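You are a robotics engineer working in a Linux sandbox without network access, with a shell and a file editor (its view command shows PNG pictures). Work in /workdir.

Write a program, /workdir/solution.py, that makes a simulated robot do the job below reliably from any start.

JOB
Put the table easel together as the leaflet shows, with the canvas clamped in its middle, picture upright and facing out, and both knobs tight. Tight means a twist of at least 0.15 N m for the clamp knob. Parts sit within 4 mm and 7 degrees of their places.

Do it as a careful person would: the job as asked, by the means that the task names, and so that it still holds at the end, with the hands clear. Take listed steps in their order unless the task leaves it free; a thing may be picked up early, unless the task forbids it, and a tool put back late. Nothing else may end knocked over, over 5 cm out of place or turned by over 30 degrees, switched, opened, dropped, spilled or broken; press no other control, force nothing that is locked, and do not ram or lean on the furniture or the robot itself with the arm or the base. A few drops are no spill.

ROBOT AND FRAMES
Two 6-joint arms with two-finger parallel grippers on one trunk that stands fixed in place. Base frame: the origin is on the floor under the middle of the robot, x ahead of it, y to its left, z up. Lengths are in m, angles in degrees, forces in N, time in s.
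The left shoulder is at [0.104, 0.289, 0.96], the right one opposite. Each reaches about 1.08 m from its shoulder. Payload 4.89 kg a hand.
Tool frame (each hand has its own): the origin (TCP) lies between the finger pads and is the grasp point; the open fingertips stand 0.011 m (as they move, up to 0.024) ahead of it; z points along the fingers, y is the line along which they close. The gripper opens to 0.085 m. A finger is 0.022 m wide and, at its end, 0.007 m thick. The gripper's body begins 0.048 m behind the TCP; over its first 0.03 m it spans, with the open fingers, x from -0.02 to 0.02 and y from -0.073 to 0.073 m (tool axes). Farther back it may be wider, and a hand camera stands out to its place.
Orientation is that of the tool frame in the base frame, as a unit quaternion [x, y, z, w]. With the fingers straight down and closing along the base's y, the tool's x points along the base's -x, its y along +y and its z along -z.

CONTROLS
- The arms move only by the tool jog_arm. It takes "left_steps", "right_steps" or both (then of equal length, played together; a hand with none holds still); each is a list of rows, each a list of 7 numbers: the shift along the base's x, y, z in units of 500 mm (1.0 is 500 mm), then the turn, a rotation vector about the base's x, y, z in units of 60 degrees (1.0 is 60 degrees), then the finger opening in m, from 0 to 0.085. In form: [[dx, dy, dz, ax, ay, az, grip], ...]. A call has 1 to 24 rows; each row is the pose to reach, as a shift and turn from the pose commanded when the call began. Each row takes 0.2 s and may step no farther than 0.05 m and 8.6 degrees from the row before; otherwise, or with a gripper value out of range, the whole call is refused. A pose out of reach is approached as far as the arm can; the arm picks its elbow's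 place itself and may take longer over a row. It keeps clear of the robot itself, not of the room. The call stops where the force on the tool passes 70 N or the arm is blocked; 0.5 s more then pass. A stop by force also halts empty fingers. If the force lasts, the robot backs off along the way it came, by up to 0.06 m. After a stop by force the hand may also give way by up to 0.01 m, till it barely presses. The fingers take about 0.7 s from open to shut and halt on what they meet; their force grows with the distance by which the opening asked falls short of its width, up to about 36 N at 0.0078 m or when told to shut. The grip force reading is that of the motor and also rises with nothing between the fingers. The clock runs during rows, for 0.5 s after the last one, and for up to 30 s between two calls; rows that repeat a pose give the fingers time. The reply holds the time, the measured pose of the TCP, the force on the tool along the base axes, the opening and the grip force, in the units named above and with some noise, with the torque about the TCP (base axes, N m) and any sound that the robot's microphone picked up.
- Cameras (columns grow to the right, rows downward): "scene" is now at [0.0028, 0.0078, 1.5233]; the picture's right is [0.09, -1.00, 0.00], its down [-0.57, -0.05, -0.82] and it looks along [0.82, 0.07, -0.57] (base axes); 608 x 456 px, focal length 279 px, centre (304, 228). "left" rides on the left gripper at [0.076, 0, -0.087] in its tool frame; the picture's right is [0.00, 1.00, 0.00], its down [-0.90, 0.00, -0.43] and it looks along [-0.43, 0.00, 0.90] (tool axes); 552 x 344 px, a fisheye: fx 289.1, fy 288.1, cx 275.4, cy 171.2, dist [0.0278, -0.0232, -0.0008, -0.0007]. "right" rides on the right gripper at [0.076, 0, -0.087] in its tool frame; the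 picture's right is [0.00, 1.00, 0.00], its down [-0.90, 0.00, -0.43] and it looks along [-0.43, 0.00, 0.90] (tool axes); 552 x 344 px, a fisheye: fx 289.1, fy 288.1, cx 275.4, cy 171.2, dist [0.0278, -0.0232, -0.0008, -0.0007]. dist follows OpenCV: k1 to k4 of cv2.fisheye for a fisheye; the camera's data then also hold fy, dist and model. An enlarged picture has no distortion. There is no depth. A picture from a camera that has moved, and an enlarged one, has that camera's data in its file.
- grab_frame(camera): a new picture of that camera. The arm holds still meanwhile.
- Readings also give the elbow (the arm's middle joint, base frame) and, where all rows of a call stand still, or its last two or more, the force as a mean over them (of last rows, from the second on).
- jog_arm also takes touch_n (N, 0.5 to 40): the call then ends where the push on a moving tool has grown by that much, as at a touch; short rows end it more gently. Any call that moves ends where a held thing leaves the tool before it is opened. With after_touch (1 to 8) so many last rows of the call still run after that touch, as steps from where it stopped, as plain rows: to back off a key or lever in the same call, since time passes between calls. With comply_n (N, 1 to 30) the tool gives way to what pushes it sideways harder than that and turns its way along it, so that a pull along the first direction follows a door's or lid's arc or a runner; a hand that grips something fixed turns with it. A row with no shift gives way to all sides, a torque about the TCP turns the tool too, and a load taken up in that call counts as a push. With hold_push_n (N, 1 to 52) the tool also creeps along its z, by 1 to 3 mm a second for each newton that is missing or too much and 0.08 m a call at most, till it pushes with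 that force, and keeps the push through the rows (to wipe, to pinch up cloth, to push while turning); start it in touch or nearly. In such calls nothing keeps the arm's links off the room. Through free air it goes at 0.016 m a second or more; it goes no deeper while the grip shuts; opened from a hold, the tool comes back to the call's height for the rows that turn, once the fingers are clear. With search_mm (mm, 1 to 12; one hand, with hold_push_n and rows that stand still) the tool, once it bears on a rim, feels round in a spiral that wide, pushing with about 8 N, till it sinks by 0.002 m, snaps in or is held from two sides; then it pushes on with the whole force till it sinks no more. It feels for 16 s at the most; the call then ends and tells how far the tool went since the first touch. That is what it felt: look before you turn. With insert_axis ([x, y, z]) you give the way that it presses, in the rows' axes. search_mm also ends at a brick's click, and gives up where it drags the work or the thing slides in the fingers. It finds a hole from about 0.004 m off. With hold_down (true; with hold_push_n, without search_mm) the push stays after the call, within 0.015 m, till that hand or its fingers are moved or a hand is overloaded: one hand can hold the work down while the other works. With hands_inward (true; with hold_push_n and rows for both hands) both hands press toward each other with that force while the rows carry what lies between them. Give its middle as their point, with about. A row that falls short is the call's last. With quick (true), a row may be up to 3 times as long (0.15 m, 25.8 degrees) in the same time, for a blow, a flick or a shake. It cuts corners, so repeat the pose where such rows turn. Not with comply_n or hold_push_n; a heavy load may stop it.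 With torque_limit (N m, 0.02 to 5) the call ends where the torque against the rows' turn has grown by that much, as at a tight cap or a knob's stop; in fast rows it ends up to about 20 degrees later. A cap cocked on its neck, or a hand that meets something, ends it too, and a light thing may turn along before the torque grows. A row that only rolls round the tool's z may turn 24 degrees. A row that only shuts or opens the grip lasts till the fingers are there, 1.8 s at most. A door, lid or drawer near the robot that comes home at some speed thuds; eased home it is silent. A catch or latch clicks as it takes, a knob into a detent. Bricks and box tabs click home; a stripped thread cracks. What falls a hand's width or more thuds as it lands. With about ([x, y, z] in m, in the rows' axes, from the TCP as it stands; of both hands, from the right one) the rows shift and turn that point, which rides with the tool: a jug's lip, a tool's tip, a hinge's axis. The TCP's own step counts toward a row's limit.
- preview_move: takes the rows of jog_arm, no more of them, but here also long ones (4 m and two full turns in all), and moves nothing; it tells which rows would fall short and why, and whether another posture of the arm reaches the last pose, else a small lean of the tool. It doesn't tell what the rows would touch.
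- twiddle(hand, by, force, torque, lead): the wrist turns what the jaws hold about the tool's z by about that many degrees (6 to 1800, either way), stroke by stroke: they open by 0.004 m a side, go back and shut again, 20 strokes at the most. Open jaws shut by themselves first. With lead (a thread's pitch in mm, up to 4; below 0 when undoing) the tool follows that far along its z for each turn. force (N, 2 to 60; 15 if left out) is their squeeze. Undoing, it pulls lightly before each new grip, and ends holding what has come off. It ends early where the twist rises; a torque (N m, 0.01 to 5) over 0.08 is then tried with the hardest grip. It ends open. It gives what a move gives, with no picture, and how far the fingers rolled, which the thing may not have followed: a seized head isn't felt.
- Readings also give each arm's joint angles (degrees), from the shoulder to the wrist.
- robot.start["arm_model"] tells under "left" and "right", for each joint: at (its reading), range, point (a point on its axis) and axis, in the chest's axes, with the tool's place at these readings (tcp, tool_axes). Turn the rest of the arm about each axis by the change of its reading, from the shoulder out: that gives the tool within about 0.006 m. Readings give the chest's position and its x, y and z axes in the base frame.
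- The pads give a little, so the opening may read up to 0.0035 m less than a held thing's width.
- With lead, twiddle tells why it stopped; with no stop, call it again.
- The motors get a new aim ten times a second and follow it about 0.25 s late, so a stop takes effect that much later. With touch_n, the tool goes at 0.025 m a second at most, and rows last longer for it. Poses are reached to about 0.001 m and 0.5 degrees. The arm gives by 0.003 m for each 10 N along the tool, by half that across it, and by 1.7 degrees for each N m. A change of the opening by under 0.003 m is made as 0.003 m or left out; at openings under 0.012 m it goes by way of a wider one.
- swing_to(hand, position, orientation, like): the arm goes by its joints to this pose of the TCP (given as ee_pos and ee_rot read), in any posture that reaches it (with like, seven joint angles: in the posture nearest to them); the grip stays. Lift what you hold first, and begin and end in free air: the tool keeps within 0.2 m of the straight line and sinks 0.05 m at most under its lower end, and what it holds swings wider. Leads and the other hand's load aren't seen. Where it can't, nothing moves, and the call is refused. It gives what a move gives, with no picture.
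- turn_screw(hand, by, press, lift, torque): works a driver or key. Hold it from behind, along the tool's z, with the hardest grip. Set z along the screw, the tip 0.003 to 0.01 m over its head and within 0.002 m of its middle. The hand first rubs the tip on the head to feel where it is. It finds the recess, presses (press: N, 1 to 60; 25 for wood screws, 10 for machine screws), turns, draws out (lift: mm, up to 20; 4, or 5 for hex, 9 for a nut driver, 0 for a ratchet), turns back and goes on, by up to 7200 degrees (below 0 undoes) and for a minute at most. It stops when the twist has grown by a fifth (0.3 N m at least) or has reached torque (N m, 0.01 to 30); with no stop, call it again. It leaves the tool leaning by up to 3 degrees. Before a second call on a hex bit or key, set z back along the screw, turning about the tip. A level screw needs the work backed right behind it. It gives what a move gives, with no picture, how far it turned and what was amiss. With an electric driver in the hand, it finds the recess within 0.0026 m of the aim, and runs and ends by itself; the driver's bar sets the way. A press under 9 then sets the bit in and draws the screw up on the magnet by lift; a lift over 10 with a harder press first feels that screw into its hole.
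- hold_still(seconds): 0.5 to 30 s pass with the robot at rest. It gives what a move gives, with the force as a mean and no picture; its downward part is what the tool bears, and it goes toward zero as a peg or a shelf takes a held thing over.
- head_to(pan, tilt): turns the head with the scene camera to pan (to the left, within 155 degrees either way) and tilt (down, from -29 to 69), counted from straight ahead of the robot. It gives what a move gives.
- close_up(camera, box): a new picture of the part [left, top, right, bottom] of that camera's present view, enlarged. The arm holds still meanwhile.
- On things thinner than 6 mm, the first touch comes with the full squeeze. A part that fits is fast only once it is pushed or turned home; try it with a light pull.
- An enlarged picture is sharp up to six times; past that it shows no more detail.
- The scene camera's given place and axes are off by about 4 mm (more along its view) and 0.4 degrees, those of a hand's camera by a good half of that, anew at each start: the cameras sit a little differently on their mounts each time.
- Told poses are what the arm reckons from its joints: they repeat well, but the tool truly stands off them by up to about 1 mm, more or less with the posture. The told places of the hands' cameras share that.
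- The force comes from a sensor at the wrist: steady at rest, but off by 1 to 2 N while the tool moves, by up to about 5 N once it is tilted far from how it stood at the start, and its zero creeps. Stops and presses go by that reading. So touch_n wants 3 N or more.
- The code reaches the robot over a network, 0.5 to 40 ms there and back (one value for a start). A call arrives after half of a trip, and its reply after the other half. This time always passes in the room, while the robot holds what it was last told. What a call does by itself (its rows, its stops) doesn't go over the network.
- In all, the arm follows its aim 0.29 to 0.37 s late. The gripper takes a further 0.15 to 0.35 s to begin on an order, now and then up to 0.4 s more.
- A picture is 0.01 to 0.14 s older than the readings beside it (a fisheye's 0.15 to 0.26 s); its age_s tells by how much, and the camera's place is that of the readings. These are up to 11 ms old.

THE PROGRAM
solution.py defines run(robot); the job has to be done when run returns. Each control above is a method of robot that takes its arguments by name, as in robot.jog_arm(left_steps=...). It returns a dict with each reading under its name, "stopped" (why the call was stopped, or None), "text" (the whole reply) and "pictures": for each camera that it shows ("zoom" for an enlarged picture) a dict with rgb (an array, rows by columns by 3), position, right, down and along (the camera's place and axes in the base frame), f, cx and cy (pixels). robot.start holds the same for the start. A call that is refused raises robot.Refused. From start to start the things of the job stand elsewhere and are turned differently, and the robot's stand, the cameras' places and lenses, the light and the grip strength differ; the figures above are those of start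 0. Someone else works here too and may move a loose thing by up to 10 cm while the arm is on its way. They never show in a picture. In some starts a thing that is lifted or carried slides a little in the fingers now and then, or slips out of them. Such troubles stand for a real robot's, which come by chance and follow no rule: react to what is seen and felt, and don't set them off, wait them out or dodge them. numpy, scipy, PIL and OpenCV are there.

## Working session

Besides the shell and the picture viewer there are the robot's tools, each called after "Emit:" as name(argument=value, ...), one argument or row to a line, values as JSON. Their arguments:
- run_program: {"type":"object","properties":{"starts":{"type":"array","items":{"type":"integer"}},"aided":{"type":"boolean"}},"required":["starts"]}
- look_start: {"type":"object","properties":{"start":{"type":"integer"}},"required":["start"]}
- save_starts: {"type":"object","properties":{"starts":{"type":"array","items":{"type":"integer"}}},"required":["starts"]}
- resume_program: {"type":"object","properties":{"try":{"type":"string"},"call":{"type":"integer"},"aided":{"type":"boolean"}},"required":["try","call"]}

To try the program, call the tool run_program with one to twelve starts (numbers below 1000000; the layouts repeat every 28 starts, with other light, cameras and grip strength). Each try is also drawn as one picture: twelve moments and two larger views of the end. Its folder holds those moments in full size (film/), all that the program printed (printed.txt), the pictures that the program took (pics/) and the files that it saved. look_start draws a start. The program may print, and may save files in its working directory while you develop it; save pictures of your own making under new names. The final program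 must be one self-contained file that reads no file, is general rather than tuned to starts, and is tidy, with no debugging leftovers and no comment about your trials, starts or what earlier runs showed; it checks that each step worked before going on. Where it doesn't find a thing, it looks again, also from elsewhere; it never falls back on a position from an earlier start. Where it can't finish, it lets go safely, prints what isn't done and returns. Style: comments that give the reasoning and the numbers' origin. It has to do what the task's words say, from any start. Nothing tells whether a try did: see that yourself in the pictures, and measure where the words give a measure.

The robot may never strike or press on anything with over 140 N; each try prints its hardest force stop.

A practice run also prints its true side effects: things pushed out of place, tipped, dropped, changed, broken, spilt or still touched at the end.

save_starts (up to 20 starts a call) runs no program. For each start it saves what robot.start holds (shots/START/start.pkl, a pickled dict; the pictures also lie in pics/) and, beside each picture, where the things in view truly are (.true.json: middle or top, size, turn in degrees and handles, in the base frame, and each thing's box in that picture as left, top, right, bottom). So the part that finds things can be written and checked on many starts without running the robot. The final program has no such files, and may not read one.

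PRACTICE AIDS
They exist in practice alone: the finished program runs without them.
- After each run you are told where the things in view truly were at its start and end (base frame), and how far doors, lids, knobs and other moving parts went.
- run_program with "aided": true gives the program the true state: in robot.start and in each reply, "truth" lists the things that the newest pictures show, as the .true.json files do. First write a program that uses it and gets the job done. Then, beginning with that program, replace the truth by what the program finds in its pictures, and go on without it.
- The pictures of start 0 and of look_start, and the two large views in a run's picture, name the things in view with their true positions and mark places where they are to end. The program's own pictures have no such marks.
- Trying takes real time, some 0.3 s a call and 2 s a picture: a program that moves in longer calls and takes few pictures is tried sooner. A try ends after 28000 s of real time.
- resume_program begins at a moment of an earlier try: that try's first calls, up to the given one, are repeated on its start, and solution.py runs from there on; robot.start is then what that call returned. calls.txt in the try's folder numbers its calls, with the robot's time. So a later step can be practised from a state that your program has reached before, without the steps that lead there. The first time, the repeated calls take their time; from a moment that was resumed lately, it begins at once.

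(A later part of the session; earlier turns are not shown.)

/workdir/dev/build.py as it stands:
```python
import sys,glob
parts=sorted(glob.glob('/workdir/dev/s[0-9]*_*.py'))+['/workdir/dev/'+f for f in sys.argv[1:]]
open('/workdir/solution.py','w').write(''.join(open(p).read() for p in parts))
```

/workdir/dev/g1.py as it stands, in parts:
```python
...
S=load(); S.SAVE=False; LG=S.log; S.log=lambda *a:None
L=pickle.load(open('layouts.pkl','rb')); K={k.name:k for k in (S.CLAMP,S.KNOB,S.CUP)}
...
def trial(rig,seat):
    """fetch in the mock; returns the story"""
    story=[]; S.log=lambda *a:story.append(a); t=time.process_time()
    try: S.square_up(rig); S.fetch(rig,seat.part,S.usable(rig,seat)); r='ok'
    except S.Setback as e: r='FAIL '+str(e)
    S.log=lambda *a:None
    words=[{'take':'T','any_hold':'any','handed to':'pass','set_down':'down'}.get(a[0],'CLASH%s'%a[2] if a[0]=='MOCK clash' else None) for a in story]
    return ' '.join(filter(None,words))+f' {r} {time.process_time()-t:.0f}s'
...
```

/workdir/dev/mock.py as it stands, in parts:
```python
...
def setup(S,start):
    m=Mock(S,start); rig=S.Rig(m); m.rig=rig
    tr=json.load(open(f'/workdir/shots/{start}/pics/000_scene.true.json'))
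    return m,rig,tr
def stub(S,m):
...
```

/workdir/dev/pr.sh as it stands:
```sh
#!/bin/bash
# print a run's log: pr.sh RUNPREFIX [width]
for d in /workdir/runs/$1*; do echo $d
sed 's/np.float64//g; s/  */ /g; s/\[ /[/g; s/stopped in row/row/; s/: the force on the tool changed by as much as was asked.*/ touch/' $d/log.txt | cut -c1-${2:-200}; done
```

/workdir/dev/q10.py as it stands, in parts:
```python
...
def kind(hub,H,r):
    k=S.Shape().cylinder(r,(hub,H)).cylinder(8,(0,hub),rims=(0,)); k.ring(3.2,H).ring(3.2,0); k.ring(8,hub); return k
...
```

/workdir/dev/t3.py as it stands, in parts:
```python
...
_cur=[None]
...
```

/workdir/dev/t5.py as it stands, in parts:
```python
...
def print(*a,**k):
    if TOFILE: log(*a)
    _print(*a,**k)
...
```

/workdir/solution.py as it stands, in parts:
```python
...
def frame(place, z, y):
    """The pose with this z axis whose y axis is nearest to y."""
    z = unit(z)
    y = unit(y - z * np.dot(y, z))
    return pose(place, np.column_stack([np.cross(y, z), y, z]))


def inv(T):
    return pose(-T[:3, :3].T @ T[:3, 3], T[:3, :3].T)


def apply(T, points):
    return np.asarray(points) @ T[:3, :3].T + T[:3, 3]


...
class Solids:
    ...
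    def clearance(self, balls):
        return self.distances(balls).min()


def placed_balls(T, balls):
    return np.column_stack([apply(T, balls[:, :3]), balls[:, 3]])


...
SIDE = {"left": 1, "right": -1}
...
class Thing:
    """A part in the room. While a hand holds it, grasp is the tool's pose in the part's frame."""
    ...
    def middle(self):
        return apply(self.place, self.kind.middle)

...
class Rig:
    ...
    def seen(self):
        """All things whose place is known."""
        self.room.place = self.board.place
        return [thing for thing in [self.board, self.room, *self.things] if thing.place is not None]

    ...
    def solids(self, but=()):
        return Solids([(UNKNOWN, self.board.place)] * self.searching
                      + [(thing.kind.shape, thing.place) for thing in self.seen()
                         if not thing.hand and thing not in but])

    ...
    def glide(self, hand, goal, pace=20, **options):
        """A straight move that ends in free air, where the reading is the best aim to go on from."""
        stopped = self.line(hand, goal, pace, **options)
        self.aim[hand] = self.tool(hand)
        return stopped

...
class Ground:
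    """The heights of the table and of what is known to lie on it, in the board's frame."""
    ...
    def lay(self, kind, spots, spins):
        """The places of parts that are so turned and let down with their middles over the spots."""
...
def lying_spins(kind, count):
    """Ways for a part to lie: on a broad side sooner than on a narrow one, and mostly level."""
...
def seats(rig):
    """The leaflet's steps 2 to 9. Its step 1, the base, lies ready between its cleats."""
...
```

```bash
cd /workdir/dev; ./pr.sh 029 170 | grep -v "best_fit\|NOTE\|SOUND\|FOUND\|saved\|spot_in c\|confirm c.* True" | awk '/^\/work/{print; next} {split($1,a,"s"); t=substr(a[1],2)+0; if(t>112) print}'
```

```text
/workdir/runs/029_start0
[137s c53] confirm knob True
[137s c53] pick ('right', (0.016), '[-0. -5.8 86.64] r[-119.27 119.27 15.7 ]', array([0., 0., 1.]), 'skew', 0, 'passes', 0) 0.1s
[165s c58] see_lying True [110.22 -278.56 -0.57] r[0.55 -0.06 -0.03]
[171s c61] take True right 0.016 35.5 [0.05 0. -0.41] r[0. 0.17 0. ]
[183s c65] == usable knob {'left': [0.08, 0.2, 0.35], 'right': []} 0.0s
[183s c65] pick None 1.7s
[183s c65] any_hold right 0.028 0.042 [180.09 -273.59 17.85] r[-0.87 155.45 0.21] [0. 0. 1.] skew 0 8.0s
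[200s c68] see_lying True [181.35 -273.43 4.89] r[-67.85 -166.66 -0.52]
[207s c72] take False right 0.0419 0.0 
[208s c73] Setback the right hand didn't get the knob
[227s c80] confirm knob False
[238s c85] spot_in knob 3 [197.46 -322.14 4.83] r[-28.65 -177.46 -0.95] 3s
[251s c90] confirm knob True
[251s c90] pick None 2.0s
[251s c90] any_hold right 0.028 0.042 [195.94 -323.55 18.05] r[-158.59 -60.35 -30.38] [0. 0. 1.] skew 0 9.9s
[278s c95] see_lying True [197.44 -322.17 4.42] r[-28.18 -177.71 -0.37]
[284s c98] take True right 0.0272 35.8 [0.49 0. 0.52] r[-0. 0.03 -0. ]
[286s c99] pick ('right', 0.028, '[0. 0. -11.33] r[0. 0. -60.]', array([0., 0., 1.]), 'skew', 0, 'passes', 1) 1.0s
[304s c105] STOP jog_arm row 16 (right hand) touch
[311s c107] set_down [40.89 -355.08 16.52] r[136.49 116.93 0.36]
[320s c113] confirm knob True
[320s c113] pick ('right', 0.028, '[0. 0. -11.33] r[0. 0. 120.]', array([0., 0., 1.]), 'skew', 0, 'passes', 1) 0.8s
[325s c116] see_lying True [40.79 -353.86 16.66] r[-136.66 -117.12 -0.28]
[332s c119] take True right 0.0268 36.3 [0.04 -0. -0.4 ] r[-0. 0.04 -0. ]
[352s c128] see_held 0.9 [(0.94, 37.0), (0.9, 218.0)] grasp [0.98 0.55 -13.73] r[-0.47 -0.48 120. ]
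[360s c131] take True left 0.0268 35.4 [0.07 -0. -0.26] r[0. 0.19 0. ]
[363s c133] handed to left [-47.53 -253.51 101.98] r[-82.23 81.76 -5.62]
[363s c133] FETCHED knob 1
/workdir/runs/029_start13
[127s c51] spot_in knob 3 [164.59 -282.63 0.36] r[92. 31.57 70.08] 5s
[148s c60] confirm knob True
[148s c60] pick None 0.0s
[148s c60] any_hold right 0.016 0.044 [105.88 -342.24 79.05] r[-103.65 -88.81 -56.01] [0. 0. 1.] skew 10 9.5s
[181s c65] see_lying True [110.99 -278.7 -1.45] r[0.44 -0.41 0.1 ]
[188s c68] take True right 0.0215 23.1 [0.59 0. 0.33] r[-0. 0.41 -0. ]
[200s c72] == usable knob {'left': [0.08, 0.2, 0.35], 'right': []} 0.0s
[200s c72] pick None 0.9s
[200s c72] any_hold right 0.028 0.048 [163.81 -291.86 17.83] r[-1.09 138.27 6.45] [0. 0. 1.] skew 30 6.9s
[215s c75] see_lying True [163.9 -281.81 1.18] r[92.96 30.76 68.76]
[220s c78] take True right 0.0281 24.6 [-0.49 -0. -0.7 ] r[-0. -0.01 -0. ]
[223s c79] pick ('left', 0.028, '[0. 15.67 18.2 ] r[75.13 75.13 -65.31]', array([0., 0., 1.]), 'skew', 0, 'passes', 0) 0.0s
[232s c83] STOP jog_arm row 14 (right hand) touch
[239s c85] set_down [-129.87 -126.48 13.48] r[70.85 66.8 66.7 ]
[250s c92] confirm knob True
[250s c92] pick ('left', 0.028, '[0. 15.67 18.2 ] r[75.13 75.13 -65.31]', array([0., 0., 1.]), 'skew', 0, 'passes', 0) 0.0s
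[265s c97] see_lying True [-128.51 -125.57 12.39] r[83.2 40.32 40.15]
[272s c100] take True left 0.0259 24.2 [0.43 0. 0.16] r[0. 0.05 0. ]
[275s c101] FETCHED knob 0
/workdir/runs/029_start15
[115s c42] confirm knob True
[115s c42] spot_in knob 4 None 5s
[130s c48] spot_in knob 3 [182.61 -238.84 0.3 ] r[-98.83 62.52 120.8 ] 5s
[156s c60] confirm knob True
[156s c60] pick ('right', (0.016), '[-0. -5.8 86.64] r[-119.27 119.27 15.7 ]', array([0., 0., 1.]), 'skew', 0, 'passes', 0) 0.0s
[181s c66] see_lying True [109.64 -279.33 -0.19] r[0.37 0.07 0.07]
[187s c69] take True right 0.016 43.6 [-0.27 0. -0.09] r[0. 0.14 0. ]
[199s c73] == usable knob {'left': [0.08, 0.2, 0.35], 'right': []} 0.0s
[199s c73] pick None 1.4s
[199s c73] any_hold right 0.016 0.03 [171.01 -235.28 29.5 ] r[-66.56 146.74 19.22] [0. 0. 1.] skew 5 9.6s
[217s c76] see_lying True [166.62 -226.09 2.09] r[13.51 92.04 -50.75]
[223s c79] take True right 0.016 43.5 [0.29 0. -0.11] r[0. 0.3 -0. ]
[225s c80] pick ('left', 0.028, '[-14.87 0. 21.41] r[0. 110. 0.]', array([0., 0., 1.]), 'skew', 0, 'passes', 0) 0.0s
[236s c86] STOP jog_arm row 16 (right hand) touch
[244s c88] set_down [34.88 -201.13 10.93] r[22.11 64.69 -46.27]
[252s c93] confirm knob True
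[252s c93] pick ('left', 0.028, '[-12.97 0. 25.08] r[0. 125. 0.]', array([0., 0., 1.]), 'skew', 0, 'passes', 0) 0.0s
[271s c99] see_lying True [35.01 -197.3 5.72] r[8.17 42.47 -46.35]
[278s c102] take True left 0.0276 43.9 [0.06 0. -0.22] r[0. -0.03 0. ]
[281s c103] FETCHED knob 0
/workdir/runs/029_start3
[134s c53] confirm knob True
[134s c53] pick ('right', (0.016), '[-0. -8.2 93.7] r[-110.4 -110.4 -29.58]', array([0., 0., 1.]), 'skew', 0, 'passes', 0) 0.0s
[164s c61] see_lying True [110.21 -280.6 -0.17] r[-0.14 0.02 -0. ]
[170s c64] take True right 0.0159 35.2 [-0.15 0. -0.44] r[-0. -0.39 0. ]
[181s c68] == usable knob {'left': [0.08, 0.2, 0.35], 'right': []} 0.0s
[181s c68] pick None 1.6s
[181s c68] any_hold right 0.028 0.043 [168.19 -266.58 19.78] r[0.06 150.25 0.65] [0. 0. 1.] skew 4 7.8s
[198s c71] see_lying True [167.87 -267.31 -8.39] r[11.18 22.85 49.32]
[204s c74] take True right 0.0261 34.5 [-0.12 0. 0.14] r[0. -0.02 0. ]
[206s c75] pick ('left', 0.028, '[-11.23 6.48 25.08] r[32.58 121.6 -16.96]', array([0., 0., 1.]), 'skew', 0, 'passes', 0) 0.0s
[214s c79] STOP jog_arm row 16 (right hand) touch
[222s c81] set_down [-27.45 -184.08 0.03] r[0. 0.02 30.77]
[233s c88] confirm knob True
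[233s c88] pick ('left', 0.028, '[-11.23 6.48 25.08] r[32.58 121.6 -16.96]', array([0., 0., 1.]), 'skew', 0, 'passes', 0) 0.0s
[245s c92] see_lying True [-27.93 -184.06 0.35] r[0.03 -0.04 30.44]
[251s c95] take True left 0.0276 34.8 [0.48 -0. 0.57] r[0. -0.23 0. ]
[254s c96] FETCHED knob 0
/workdir/runs/029_start6
[118s c45] confirm knob True
[118s c45] spot_in knob 4 [-150.08 -244.55 0.26] r[5.6 -3.96 -173.88] 5s
[132s c49] confirm knob True
[132s c49] pick ('right', (0.016), '[-0. -8.2 93.7] r[-110.4 110.4 29.58]', array([0., 0., 1.]), 'skew', 0, 'passes', 0) 0.0s
[155s c55] see_lying True [109.74 -278.43 -0.62] r[0.56 0.16 0. ]
[161s c58] take True right 0.016 21.9 [-0.04 0. -1.59] r[0. 0.35 0. ]
[172s c62] == usable clamp {'left': [0.0, 0.0], 'right': [0.0, 0.0]} 0.0s
[172s c62] pick None 4.5s
[172s c62] any_hold right 0.049 0.085 [168.69 -242.84 22.45] r[-128.74 -66.15 -36.6 ] [0. 0. 1.] skew 28 8.5s
[192s c65] see_lying True [175.92 -234.58 -3.84] r[0.39 25.07 -2.82]
[198s c68] take True right 0.0512 10.2 [4.62 -0. -6.41] r[0. 1. -0.]
[198s c69] STOP jog_arm row 7 (right hand): the held thing left the tool; the commanded pose is now the measured one
[200s c69] Setback the clamp slipped out of the fingers
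[220s c77] pick None 0.2s
[220s c77] any_hold right 0.049 0.081 [178.1 -261.22 21.99] r[-62.44 133.19 37.7 ] [0. 0. 1.] skew 25 7.9s
[238s c81] see_lying True [188.78 -237.15 -3.6 ] r[2.94 25.84 -12.39]
[245s c84] take True right 0.0543 21.8 [-1.46 0. -2.32] r[-0. -0.35 -0. ]
[245s c85] STOP jog_arm row 9 (right hand): the held thing left the tool; the commanded pose is now the measured one
[247s c85] Setback the clamp slipped out of the fingers
[266s c93] pick None 0.2s
[266s c93] any_hold right 0.049 0.078 [178.04 -267.19 22.87] r[-56.86 136.75 36.22] [0. 0. 1.] skew 22 11.0s
[287s c97] see_lying True [197.27 -229.85 -4.62] r[4.78 25.64 -20.43]
[294s c100] take True right 0.0491 21.6 [-0.95 0. -1.24] r[-0. 0.06 0. ]
[296s c101] pick ('left', (0.049), '[-8.2 -32.86 24.66] r[-119.27 119.27 15.7 ]', array([0., 0., 1.]), 'skew', 0, 'passes', 1) 0.9s
[312s c107] STOP jog_arm row 21 (right hand) touch
[320s c109] set_down [-62.13 -362.65 0.24] r[7.33 4.56 -130.53]
[331s c116] pick ('left', (0.049), '[-8.2 -47.58 26.59] r[-119.27 119.27 15.7 ]', array([0., 0., 1.]), 'skew', 0, 'passes', 1) 0.6s
[345s c121] see_lying True [-60.53 -364.87 3.35] r[10.96 5.25 -130.92]
[352s c124] take True left 0.0491 21.6 [-0.07 0. -0.44] r[0. -0.33 0. ]
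[366s c131] see_held 0.9 [(0.86, 235.0), (0.93, 419.0)] grasp [-8.53 -48.57 26.83] r[-118.7 119.58 15.6 ]
[374s c134] take True right 0.0231 21.4 [-0.41 0. 0.32] r[0. -0.18 0. ]
[378s c136] handed to right [-106.18 -87.5 86.12] r[-61.04 -10.92 120.84]
[378s c136] FETCHED clamp 2
/workdir/runs/029_start7
[123s c48] confirm knob True
[123s c48] pick None 0.0s
[123s c48] any_hold right 0.016 0.046 [105.24 -304.96 112.28] r[-110.01 -110.26 -48.39] [0. 0. 1.] skew 12 11.8s
[154s c52] see_lying True [110.7 -279.58 -0.96] r[0.15 -0.14 0.05]
[160s c55] take True right 0.0188 42.3 [0.64 0. -1.87] r[-0. -0.29 -0. ]
[171s c59] == usable clamp {'left': [0.0, 0.0], 'right': []} 0.0s
[171s c59] pick ('right', (0.049), '[-8.2 -47.58 26.59] r[-119.27 119.27 15.7 ]', array([0., 0., 1.]), 'skew', 20, 'passes', 1) 4.6s
[181s c62] see_lying True [65.1 -328.25 2.41] r[-0.56 9.37 4.43]
[188s c65] take True right 0.0544 42.1 [-1.57 0. 0.08] r[0. -0.02 0. ]
[190s c66] pick ('right', (0.049), '[-8.2 -51.22 22.94] r[-110.4 110.4 29.58]', array([0., 0., 1.]), 'skew', 0, 'passes', 1) 0.6s
[201s c71] STOP jog_arm row 6 (right hand) touch
[206s c73] set_down [46.24 -202.13 16.69] r[0.02 0.2 -82.56]
[213s c78] pick ('right', (0.049), '[-8.2 -31.83 20.79] r[-119.27 119.27 15.7 ]', array([0., 0., 1.]), 'skew', 0, 'passes', 1) 0.7s
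[222s c81] see_lying True [17.59 -205.46 7.7 ] r[0. 0.26 -85.05]
[229s c84] take True right 0.0488 43.9 [0.2 0. 0.39] r[0. -0.12 0. ]
[245s c93] see_held 0.9 [(0.92, 213.0), (0.9, 422.0)] grasp [-7.87 -32.96 21.51] r[-119.63 118.95 15.52]
[253s c96] take True left 0.0228 44.0 [0.07 0. -0.01] r[0. -0.11 0. ]
[256s c98] handed to left [-17.42 -36.9 84.79] r[19.88 17.87 -37.25]
[256s c98] FETCHED clamp 0
```

```bash
cd /workdir/dev; cat g1.py; nproc; free -g | head -2
```

```text
"""planner-only test of taking up the loose parts"""
from mock import *
S=load(); S.SAVE=False; LG=S.log; S.log=lambda *a:None
L=pickle.load(open('layouts.pkl','rb')); K={k.name:k for k in (S.CLAMP,S.KNOB,S.CUP)}
SPARE={'clamp':S.shift(-30,-230,7),'knob':S.shift(140,-170),'cup':S.shift(-120,-380)}
def stage(k,i,loose=None,board=None):
    """rig with part i of layout k due"""
    m,rig,_=setup(S,k); stub(S,m); rig.searching=False
    for hand in S.SIDE: rig.glide(hand, S.frame((0.47, S.SIDE[hand] * 0.5, 1.08), -S.Z, S.Y), 42)
    B=L[k]['board'] if board is None else board; rig.board.place=B; rig.things=[S.Thing(kd,B@at) for kd,at in S.PRESENTED]; rig.easel=rig.things[:1]
    loose=[S.Thing(K[n],T) for n,T in (L[k]['loose'] if loose is None else loose)]; part=loose[i]; loose=[part]+[t for t in loose if t is not part]
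    for n,c in(('clamp',1),('cup',1),('knob',2)):
        rig.things+=([t for t in loose if t.kind is K[n]]+[S.Thing(K[n]) for _ in range(2)])[:c]
    u=S.usable; S.usable=lambda *a:{'left':[S.Grasp(S.CANVAS.pinches[0],np.eye(4))]}
    for seat in S.seats(rig):
        if seat.part is part: break
        seat.part.place=seat.place(); seat.part.seat=seat; rig.easel.append(seat.part)
    S.usable=u; S._cur[0]=seat
    return m,rig,seat
def trial(rig,seat):
    """fetch in the mock; returns the story"""
    story=[]; S.log=lambda *a:story.append(a); t=time.process_time()
    try: S.square_up(rig); S.fetch(rig,seat.part,S.usable(rig,seat)); r='ok'
    except S.Setback as e: r='FAIL '+str(e)
    S.log=lambda *a:None
    words=[{'take':'T','any_hold':'any','handed to':'pass','set_down':'down'}.get(a[0],'CLASH%s'%a[2] if a[0]=='MOCK clash' else None) for a in story]
    return ' '.join(filter(None,words))+f' {r} {time.process_time()-t:.0f}s'
if __name__=='__main__':
  for k in [int(a) for a in sys.argv[1:]] or range(28):
    for i,(n,T) in enumerate(L[k]['loose']):
        m,rig,seat=stage(k,i); part=seat.part
        print(k,n,(S.apply(S.inv(rig.board.place)@part.place,part.kind.middle)*1000).round(),round(S.angle(part.place[:3,2],S.Z)),end=' ')
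        print(trial(rig,seat),flush=True)
2
               total        used        free      shared  buff/cache   available
Mem:               3           0           3           0           0           3
```

```bash
cd /workdir/dev; python3 build.py dbg.py t3.py t5.py; cp ../solution.py /tmp/sol_a.py; cat > g3.py <<'E'
"""planner-only: each part moved by up to 10 cm (same turn), or dropped at random"""
import mock; _l=mock.load; mock.load=lambda:_l('/tmp/sol_a.py')
from g1 import *
rng=np.random.default_rng(int(sys.argv[1])); mode=sys.argv[2]
while True:
    k=rng.integers(28); step=rng.integers(11)
    m,rig,_=setup(S,k); stub(S,m); rig.searching=False
    for hand in S.SIDE: rig.glide(hand, S.frame((0.47, S.SIDE[hand] * 0.5, 1.08), -S.Z, S.Y), 42)
    B=L[k]['board']; rig.board.place=B; rig.things=[S.Thing(kd,B@at) for kd,at in S.PRESENTED]; rig.easel=rig.things[:1]
    rig.things+=[S.Thing(K[n],T) for n,T in L[k]['loose']]
    for i,seat in enumerate(S.seats(rig)):
        if i==step: break
        seat.part.place=seat.place(); seat.part.seat=seat; rig.easel.append(seat.part)
    S._cur[0]=seat; part=seat.part; kind=part.kind
    if kind is S.CANVAS and mode!='move': continue
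    ground=S.Ground(B,[t for t in rig.seen() if t is not part]); others=rig.solids(but=[part,rig.board,rig.room])
    for _ in range(200):
        mid=S.apply(S.inv(B),part.middle())[:2]; a=rng.uniform(0,7)
        if mode=='move' and kind is not S.PEG:
            spot=mid+rng.uniform(.04,.1)*np.array([np.cos(a),np.sin(a)]); spin=Rotation.from_matrix((S.inv(B)@part.place)[None,:3,:3])
        else:
            spot=mid+rng.uniform(.02,.1)*np.array([np.cos(a),np.sin(a)]) if mode=='move' else rng.uniform((-.15,-.35),(.1,.35))
            spins=S.lying_spins(kind,40); P=ground.lay(kind,np.tile(spot,(40,1)),spins); spin=spins[[S.np.argmin([S.apply(p,kind.middle)[2] for p in P])]]
        P=ground.lay(kind,spot[None],spin)[0]; c=S.apply(S.inv(B)@P,kind.corners)
        if others.clearance(S.placed_balls(P,kind.balls))>0.004 and c[:,2].min()<0.009 and c[:,2].min()>-0.014 and c[:,0].min()>-0.19 and c[:,1].min()>-0.43 and c[:,1].max()<0.45 and c[:,0].max()<0.2: break
    else: continue
    part.place=part.rested=P
    print(k,round(B[0,3],3),step,kind.name,(S.apply(S.inv(B),part.middle())*1000).round(),P[:3,2].round(2),P[:3,1].round(2),end=' ')
    try: print(trial(rig,seat),flush=True)
    except Exception as e: print('EXC',repr(e),flush=True); traceback.print_exc()
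E
export PYTHONPATH=.:$PYTHONPATH; (timeout 3600 nice -n 19 python3 g3.py 1 move > /tmp/g3_move.txt 2>&1 &); (timeout 3600 nice -n 19 python3 g3.py 2 drop > /tmp/g3_drop.txt 2>&1 &) ; sleep 60; cat /tmp/g3_*.txt
```

```text
13 0.885 5 canvas [  22. -264.   72.] [0. 0. 1.] [0. 1. 0.] T T pass ok 15s
7 0.885 4 ledge [-62. 249.  11.] [0. 0. 1.] [-1.  0.  0.] T T pass T pass ok 12s
24 0.785 8 knob [ 134. -201.    8.] [0. 0. 1.] [ 0.68 -0.73  0.  ] any T down T ok 25s
```

Emit:
run_program(
  starts=[6,0,7,13,14,3,26,21],
  aided=true,
)

```text
start 6: the program ran to its end; ended at 2389 s after 1084 calls; force stops 0; side effects: none; picture: runs/030_start6/film.png
truly, at the start (base frame, m): easel upright middle [0.835, 0.306, 0.757], turned -90.0 degrees; ledge peg middle [0.715, 0.151, 0.768], turned -90.0 degrees; easel upright middle [0.835, 0.246, 0.757], turned -90.0 degrees; ledge peg middle [0.715, 0.051, 0.768], turned -90.0 degrees; easel ledge middle [0.805, 0.377, 0.753], turned 0.0 degrees; painted canvas middle [0.945, -0.179, 0.807], turned -90.0 degrees; canvas clamp middle [1.005, -0.133, 0.745], turned -93.0 degrees; easel top rail middle [0.805, 0.466, 0.748], turned 0.0 degrees; rinsing cup middle [0.789, -0.056, 0.763], turned 94.0 degrees; clamp knob middle [0.775, -0.125, 0.75], turned 30.0 degrees; clamp knob middle [0.684, -0.143, 0.75], turned -19.0 degrees; manikin hand middle [0.805, -0.384, 0.764], turned -90.0 degrees; manikin waist middle [0.723, -0.479, 0.751], turned -90.0 degrees; manikin forearm middle [0.805, -0.449, 0.77], turned -90.0 degrees; manikin hips middle [0.905, -0.374, 0.777], turned -90.0 degrees; manikin upper arm middle [0.805, -0.514, 0.776], turned -90.0 degrees
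truly, at the end (base frame, m): easel upright middle [0.907, 0.156, 0.916], turned -91.0 degrees; ledge peg middle [0.89, 0.156, 0.845], turned 99.0 degrees; easel upright middle [0.905, 0.046, 0.916], turned -91.0 degrees; ledge peg middle [0.887, 0.046, 0.845], turned 92.0 degrees; easel ledge middle [0.889, 0.102, 0.864], turned -91.0 degrees; painted canvas middle [0.894, 0.102, 0.934], turned -91.0 degrees; canvas clamp middle [0.914, 0.101, 1.001], turned -91.0 degrees; easel top rail middle [0.93, 0.101, 1.044], turned -91.0 degrees; rinsing cup middle [0.812, 0.103, 0.774], turned 173.0 degrees; clamp knob middle [0.931, 0.045, 1.058], turned -24.0 degrees; clamp knob middle [0.933, 0.155, 1.058], turned -5.0 degrees; manikin waist middle [0.723, -0.479, 0.751], turned -90.0 degrees
Setback: the canvas didn't stay in its place.
Setback: the right hand didn't get the clamp.
Setback: the clamp slipped out of the fingers.
The easel is put together, and both knobs are tight.

start 0: the program ran to its end; ended at 2569 s after 1252 calls; force stops 0; side effects: none; picture: runs/030_start0/film.png
truly, at the start (base frame, m): easel upright middle [0.785, 0.406, 0.757], turned -90.0 degrees; ledge peg middle [0.665, 0.251, 0.768], turned -90.0 degrees; easel upright middle [0.785, 0.346, 0.757], turned -90.0 degrees; ledge peg middle [0.665, 0.151, 0.768], turned -90.0 degrees; easel ledge middle [0.755, 0.477, 0.753], turned 0.0 degrees; painted canvas middle [0.895, -0.079, 0.807], turned -90.0 degrees; canvas clamp middle [0.754, -0.134, 0.753], turned -106.0 degrees; easel top rail middle [0.755, 0.566, 0.748], turned 0.0 degrees; rinsing cup middle [0.737, 0.008, 0.763], turned -155.0 degrees; clamp knob middle [0.637, -0.103, 0.75], turned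 14.0 degrees; manikin hand middle [0.755, -0.284, 0.764], turned -90.0 degrees
truly, at the end (base frame, m): easel upright middle [0.858, 0.255, 0.916], turned -92.0 degrees; ledge peg middle [0.84, 0.256, 0.845], turned -111.0 degrees; easel upright middle [0.855, 0.145, 0.916], turned -92.0 degrees; ledge peg middle [0.837, 0.145, 0.845], turned -127.0 degrees; easel ledge middle [0.839, 0.201, 0.864], turned -92.0 degrees; painted canvas middle [0.845, 0.201, 0.934], turned -92.0 degrees; canvas clamp middle [0.865, 0.2, 1.001], turned -92.0 degrees; easel top rail middle [0.882, 0.201, 1.044], turned -92.0 degrees; rinsing cup middle [0.763, 0.203, 0.774], turned 91.0 degrees; clamp knob middle [0.881, 0.145, 1.058], turned -30.0 degrees; clamp knob middle [0.885, 0.254, 1.058], turned 174.0 degrees; manikin waist middle [0.673, -0.379, 0.751], turned -90.0 degrees; manikin upper arm middle [0.755, -0.414, 0.776], turned -90.0 degrees; manikin upper arm middle [0.755, -0.644, 0.776], turned -90.0 degrees
Setback: a knob didn't get tight on the rail.
The easel is put together, and both knobs are tight.

start 7: the program ran to its end; ended at 1956 s after 903 calls; force stops 0; side effects: none; picture: runs/030_start7/film.png
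truly, at the start (base frame, m): easel upright middle [0.885, 0.356, 0.757], turned -90.0 degrees; ledge peg middle [0.765, 0.201, 0.768], turned -90.0 degrees; easel upright middle [0.885, 0.296, 0.757], turned -90.0 degrees; ledge peg middle [0.765, 0.101, 0.768], turned -90.0 degrees; easel ledge middle [0.855, 0.427, 0.753], turned 0.0 degrees; painted canvas middle [0.995, -0.129, 0.807], turned -90.0 degrees; canvas clamp middle [0.943, -0.178, 0.75], turned -86.0 degrees; easel top rail middle [0.855, 0.516, 0.748], turned 0.0 degrees; rinsing cup middle [0.77, -0.099, 0.763], turned 38.0 degrees; clamp knob middle [0.848, -0.158, 0.75], turned 81.0 degrees; clamp knob middle [0.73, -0.024, 0.75], turned 42.0 degrees; manikin hand middle [0.855, -0.334, 0.764], turned -90.0 degrees
truly, at the end (base frame, m): easel upright middle [0.959, 0.204, 0.916], turned -92.0 degrees; ledge peg middle [0.941, 0.205, 0.845], turned 68.0 degrees; easel upright middle [0.955, 0.095, 0.916], turned -92.0 degrees; ledge peg middle [0.937, 0.096, 0.845], turned 68.0 degrees; easel ledge middle [0.939, 0.151, 0.864], turned -92.0 degrees; painted canvas middle [0.945, 0.15, 0.934], turned -92.0 degrees; canvas clamp middle [0.965, 0.149, 1.001], turned -92.0 degrees; easel top rail middle [0.982, 0.15, 1.044], turned -92.0 degrees; rinsing cup middle [0.863, 0.154, 0.774], turned 147.0 degrees; clamp knob middle [0.981, 0.094, 1.058], turned 22.0 degrees; clamp knob middle [0.985, 0.203, 1.058], turned -36.0 degrees
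The easel is put together, and both knobs are tight.

start 13: the program ran to its end; ended at 2183 s after 974 calls; force stops 0; side effects: none; picture: runs/030_start13/film.png
truly, at the start (base frame, m): easel upright middle [0.885, 0.406, 0.757], turned -90.0 degrees; ledge peg middle [0.765, 0.251, 0.768], turned -90.0 degrees; easel upright middle [0.885, 0.346, 0.757], turned -90.0 degrees; ledge peg middle [0.765, 0.151, 0.768], turned -90.0 degrees; easel ledge middle [0.855, 0.477, 0.753], turned 0.0 degrees; painted canvas middle [0.995, -0.079, 0.807], turned -90.0 degrees; canvas clamp middle [0.849, -0.147, 0.75], turned -95.0 degrees; easel top rail middle [0.855, 0.566, 0.748], turned 0.0 degrees; rinsing cup middle [0.73, -0.145, 0.763], turned -161.0 degrees; clamp knob middle [0.869, -0.003, 0.75], turned 103.0 degrees; easel parts board middle [0.885, 0.201, 0.75], turned -90.0 degrees; manikin hand middle [0.855, -0.284, 0.764], turned -90.0 degrees
truly, at the end (base frame, m): easel upright middle [0.959, 0.255, 0.916], turned -92.0 degrees; ledge peg middle [0.941, 0.256, 0.845], turned 85.0 degrees; easel upright middle [0.954, 0.145, 0.916], turned -92.0 degrees; ledge peg middle [0.936, 0.146, 0.845], turned 85.0 degrees; easel ledge middle [0.94, 0.201, 0.864], turned -93.0 degrees; painted canvas middle [0.945, 0.202, 0.934], turned -93.0 degrees; canvas clamp middle [0.965, 0.199, 1.001], turned -93.0 degrees; easel top rail middle [0.982, 0.199, 1.044], turned -92.0 degrees; rinsing cup middle [0.863, 0.204, 0.774], turned -44.0 degrees; clamp knob middle [0.986, 0.253, 1.058], turned 98.0 degrees; clamp knob middle [0.981, 0.143, 1.058], turned -69.0 degrees
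Setback: the canvas didn't stay in its place.
The easel is put together, and both knobs are tight.

start 14: the program ran to its end; ended at 1986 s after 867 calls; force stops 0; side effects: none; picture: runs/030_start14/film.png
truly, at the start (base frame, m): easel upright middle [0.785, 0.356, 0.757], turned -90.0 degrees; ledge peg middle [0.665, 0.201, 0.768], turned -90.0 degrees; easel upright middle [0.785, 0.296, 0.757], turned -90.0 degrees; ledge peg middle [0.665, 0.101, 0.768], turned -90.0 degrees; easel ledge middle [0.755, 0.427, 0.753], turned 0.0 degrees; painted canvas middle [0.895, -0.129, 0.807], turned -90.0 degrees; canvas clamp middle [0.83, -0.12, 0.753], turned 91.0 degrees; easel top rail middle [0.755, 0.516, 0.748], turned 0.0 degrees; rinsing cup middle [0.993, -0.025, 0.75], turned -84.0 degrees; clamp knob middle [0.734, -0.245, 0.75], turned 27.0 degrees; clamp knob middle [0.682, -0.255, 0.75], turned -45.0 degrees; manikin hand middle [0.755, -0.334, 0.764], turned -90.0 degrees; manikin waist middle [0.673, -0.429, 0.751], turned -90.0 degrees; manikin forearm middle [0.755, -0.399, 0.77], turned -90.0 degrees; manikin hips middle [0.855, -0.324, 0.777], turned -90.0 degrees; manikin upper arm middle [0.755, -0.464, 0.776], turned -90.0 degrees
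truly, at the end (base frame, m): easel upright middle [0.859, 0.206, 0.916], turned -91.0 degrees; ledge peg middle [0.841, 0.206, 0.845], turned 84.0 degrees; easel upright middle [0.857, 0.096, 0.916], turned -90.0 degrees; ledge peg middle [0.839, 0.096, 0.845], turned 84.0 degrees; easel ledge middle [0.84, 0.152, 0.864], turned -91.0 degrees; painted canvas middle [0.845, 0.15, 0.934], turned -91.0 degrees; canvas clamp middle [0.865, 0.151, 1.001], turned -91.0 degrees; easel top rail middle [0.882, 0.152, 1.044], turned -90.0 degrees; rinsing cup middle [0.764, 0.152, 0.774], turned 62.0 degrees; clamp knob middle [0.884, 0.205, 1.058], turned -37.0 degrees; clamp knob middle [0.883, 0.096, 1.058], turned -84.0 degrees; manikin waist middle [0.673, -0.429, 0.751], turned -90.0 degrees; manikin upper arm middle [0.755, -0.464, 0.776], turned -90.0 degrees; manikin forearm middle [0.755, -0.399, 0.77], turned -90.0 degrees
truly, parts that move: dryer switch slides from 0 (shut) to 13 (open) mm: 0 at the start, 0 to 0 on the way, 0 at the end
Setback: the upright didn't go in.
Setback: the top rail slipped out of the fingers.
Setback: the left hand didn't get the top rail.
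The easel is put together, and both knobs are tight.

start 3: the program ran to its end; ended at 2636 s after 1267 calls; force stops 0; side effects: none; picture: runs/030_start3/film.png
truly, at the start (base frame, m): easel upright middle [0.835, 0.356, 0.757], turned -90.0 degrees; ledge peg middle [0.715, 0.201, 0.768], turned -90.0 degrees; easel upright middle [0.835, 0.296, 0.757], turned -90.0 degrees; ledge peg middle [0.715, 0.101, 0.768], turned -90.0 degrees; easel ledge middle [0.805, 0.427, 0.753], turned 0.0 degrees; painted canvas middle [0.945, -0.129, 0.807], turned -90.0 degrees; canvas clamp middle [0.755, -0.19, 0.75], turned -178.0 degrees; easel top rail middle [0.805, 0.516, 0.748], turned 0.0 degrees; rinsing cup middle [0.696, -0.083, 0.763], turned -81.0 degrees; clamp knob middle [0.782, -0.129, 0.75], turned 76.0 degrees; manikin hand middle [0.805, -0.334, 0.764], turned -90.0 degrees; manikin waist middle [0.723, -0.429, 0.751], turned -90.0 degrees; easel parts board middle [0.835, 0.151, 0.75], turned -90.0 degrees; manikin forearm middle [0.805, -0.399, 0.77], turned -90.0 degrees; easel base middle [0.872, 0.151, 0.776], turned -90.0 degrees
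truly, at the end (base frame, m): easel upright middle [0.909, 0.205, 0.916], turned -92.0 degrees; ledge peg middle [0.891, 0.205, 0.845], turned 98.0 degrees; easel upright middle [0.905, 0.095, 0.916], turned -92.0 degrees; ledge peg middle [0.887, 0.095, 0.845], turned 98.0 degrees; easel ledge middle [0.89, 0.151, 0.864], turned -92.0 degrees; painted canvas middle [0.895, 0.152, 0.933], turned -92.0 degrees; canvas clamp middle [0.915, 0.15, 1.0], turned -92.0 degrees; easel top rail middle [0.932, 0.15, 1.044], turned -92.0 degrees; rinsing cup middle [0.813, 0.153, 0.774], turned -16.0 degrees; clamp knob middle [0.931, 0.094, 1.058], turned 35.0 degrees; clamp knob middle [0.935, 0.204, 1.058], turned -144.0 degrees; manikin waist middle [0.723, -0.429, 0.751], turned -90.0 degrees
truly, parts that move: dryer switch slides from 0 (shut) to 13 (open) mm: 0 at the start, 0 to 0 on the way, 0 at the end
Setback: the upright didn't go in.
Setback: the canvas didn't stay in its place.
Setback: the top rail slipped out of the fingers.
Setback: a knob didn't get tight on the rail.
The easel is put together, and both knobs are tight.

start 26: the program ran to its end; ended at 1983 s after 898 calls; force stops 0; side effects: none; picture: runs/030_start26/film.png
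truly, at the start (base frame, m): easel upright middle [0.835, 0.406, 0.757], turned -90.0 degrees; ledge peg middle [0.715, 0.251, 0.768], turned -90.0 degrees; easel upright middle [0.835, 0.346, 0.757], turned -90.0 degrees; ledge peg middle [0.715, 0.151, 0.768], turned -90.0 degrees; easel ledge middle [0.805, 0.477, 0.753], turned 0.0 degrees; painted canvas middle [0.945, -0.079, 0.807], turned -90.0 degrees; canvas clamp middle [1.026, -0.047, 0.745], turned -98.0 degrees; easel top rail middle [0.805, 0.566, 0.748], turned 0.0 degrees; rinsing cup middle [0.771, -0.105, 0.763], turned -132.0 degrees; clamp knob middle [0.681, -0.124, 0.75], turned -171.0 degrees; clamp knob middle [0.701, -0.198, 0.75], turned -24.0 degrees; manikin hand middle [0.805, -0.284, 0.764], turned -90.0 degrees; manikin waist middle [0.723, -0.379, 0.751], turned -90.0 degrees
truly, at the end (base frame, m): easel upright middle [0.909, 0.254, 0.916], turned -92.0 degrees; ledge peg middle [0.891, 0.255, 0.845], turned 98.0 degrees; easel upright middle [0.905, 0.144, 0.916], turned -92.0 degrees; ledge peg middle [0.887, 0.145, 0.845], turned 91.0 degrees; easel ledge middle [0.889, 0.201, 0.864], turned -92.0 degrees; painted canvas middle [0.895, 0.201, 0.933], turned -92.0 degrees; canvas clamp middle [0.915, 0.199, 1.0], turned -92.0 degrees; easel top rail middle [0.932, 0.2, 1.044], turned -92.0 degrees; rinsing cup middle [0.813, 0.203, 0.774], turned -175.0 degrees; clamp knob middle [0.935, 0.253, 1.058], turned -161.0 degrees; clamp knob middle [0.931, 0.143, 1.058], turned -65.0 degrees; manikin waist middle [0.723, -0.379, 0.751], turned -90.0 degrees
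The easel is put together, and both knobs are tight.

start 21: the program ran to its end; ended at 1942 s after 847 calls; force stops 0; side effects: none; picture: runs/030_start21/film.png
truly, at the start (base frame, m): easel upright middle [0.785, 0.306, 0.757], turned -90.0 degrees; ledge peg middle [0.665, 0.151, 0.768], turned -90.0 degrees; easel upright middle [0.785, 0.246, 0.757], turned -90.0 degrees; ledge peg middle [0.665, 0.051, 0.768], turned -90.0 degrees; easel ledge middle [0.755, 0.377, 0.753], turned 0.0 degrees; painted canvas middle [0.895, -0.179, 0.807], turned -90.0 degrees; canvas clamp middle [0.786, -0.169, 0.753], turned -90.0 degrees; easel top rail middle [0.755, 0.466, 0.748], turned 0.0 degrees; rinsing cup middle [0.647, -0.234, 0.763], turned 10.0 degrees; clamp knob middle [0.764, -0.052, 0.75], turned 73.0 degrees; manikin hand middle [0.755, -0.384, 0.764], turned -90.0 degrees; manikin forearm middle [0.755, -0.449, 0.77], turned -90.0 degrees; manikin hips middle [0.855, -0.374, 0.777], turned -90.0 degrees; manikin waist middle [0.673, -0.479, 0.751], turned -90.0 degrees; manikin thigh middle [0.855, -0.451, 0.788], turned -90.0 degrees; easel parts board middle [0.785, 0.101, 0.75], turned -90.0 degrees
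truly, at the end (base frame, m): easel upright middle [0.859, 0.155, 0.916], turned -92.0 degrees; ledge peg middle [0.841, 0.156, 0.845], turned 84.0 degrees; easel upright middle [0.855, 0.045, 0.916], turned -92.0 degrees; ledge peg middle [0.837, 0.046, 0.845], turned 83.0 degrees; easel ledge middle [0.84, 0.101, 0.864], turned -92.0 degrees; painted canvas middle [0.845, 0.103, 0.934], turned -92.0 degrees; canvas clamp middle [0.865, 0.1, 1.001], turned -92.0 degrees; easel top rail middle [0.881, 0.101, 1.044], turned -92.0 degrees; rinsing cup middle [0.763, 0.103, 0.774], turned 9.0 degrees; clamp knob middle [0.881, 0.045, 1.058], turned 63.0 degrees; clamp knob middle [0.885, 0.154, 1.058], turned 11.0 degrees; manikin waist middle [0.673, -0.479, 0.751], turned -90.0 degrees; manikin upper arm middle [0.755, -0.514, 0.776], turned -90.0 degrees; manikin forearm middle [0.755, -0.449, 0.77], turned -90.0 degrees; manikin hand middle [0.755, -0.384, 0.764], turned -90.0 degrees
Setback: the upright slipped out of the fingers.
The easel is put together, and both knobs are tight.
```

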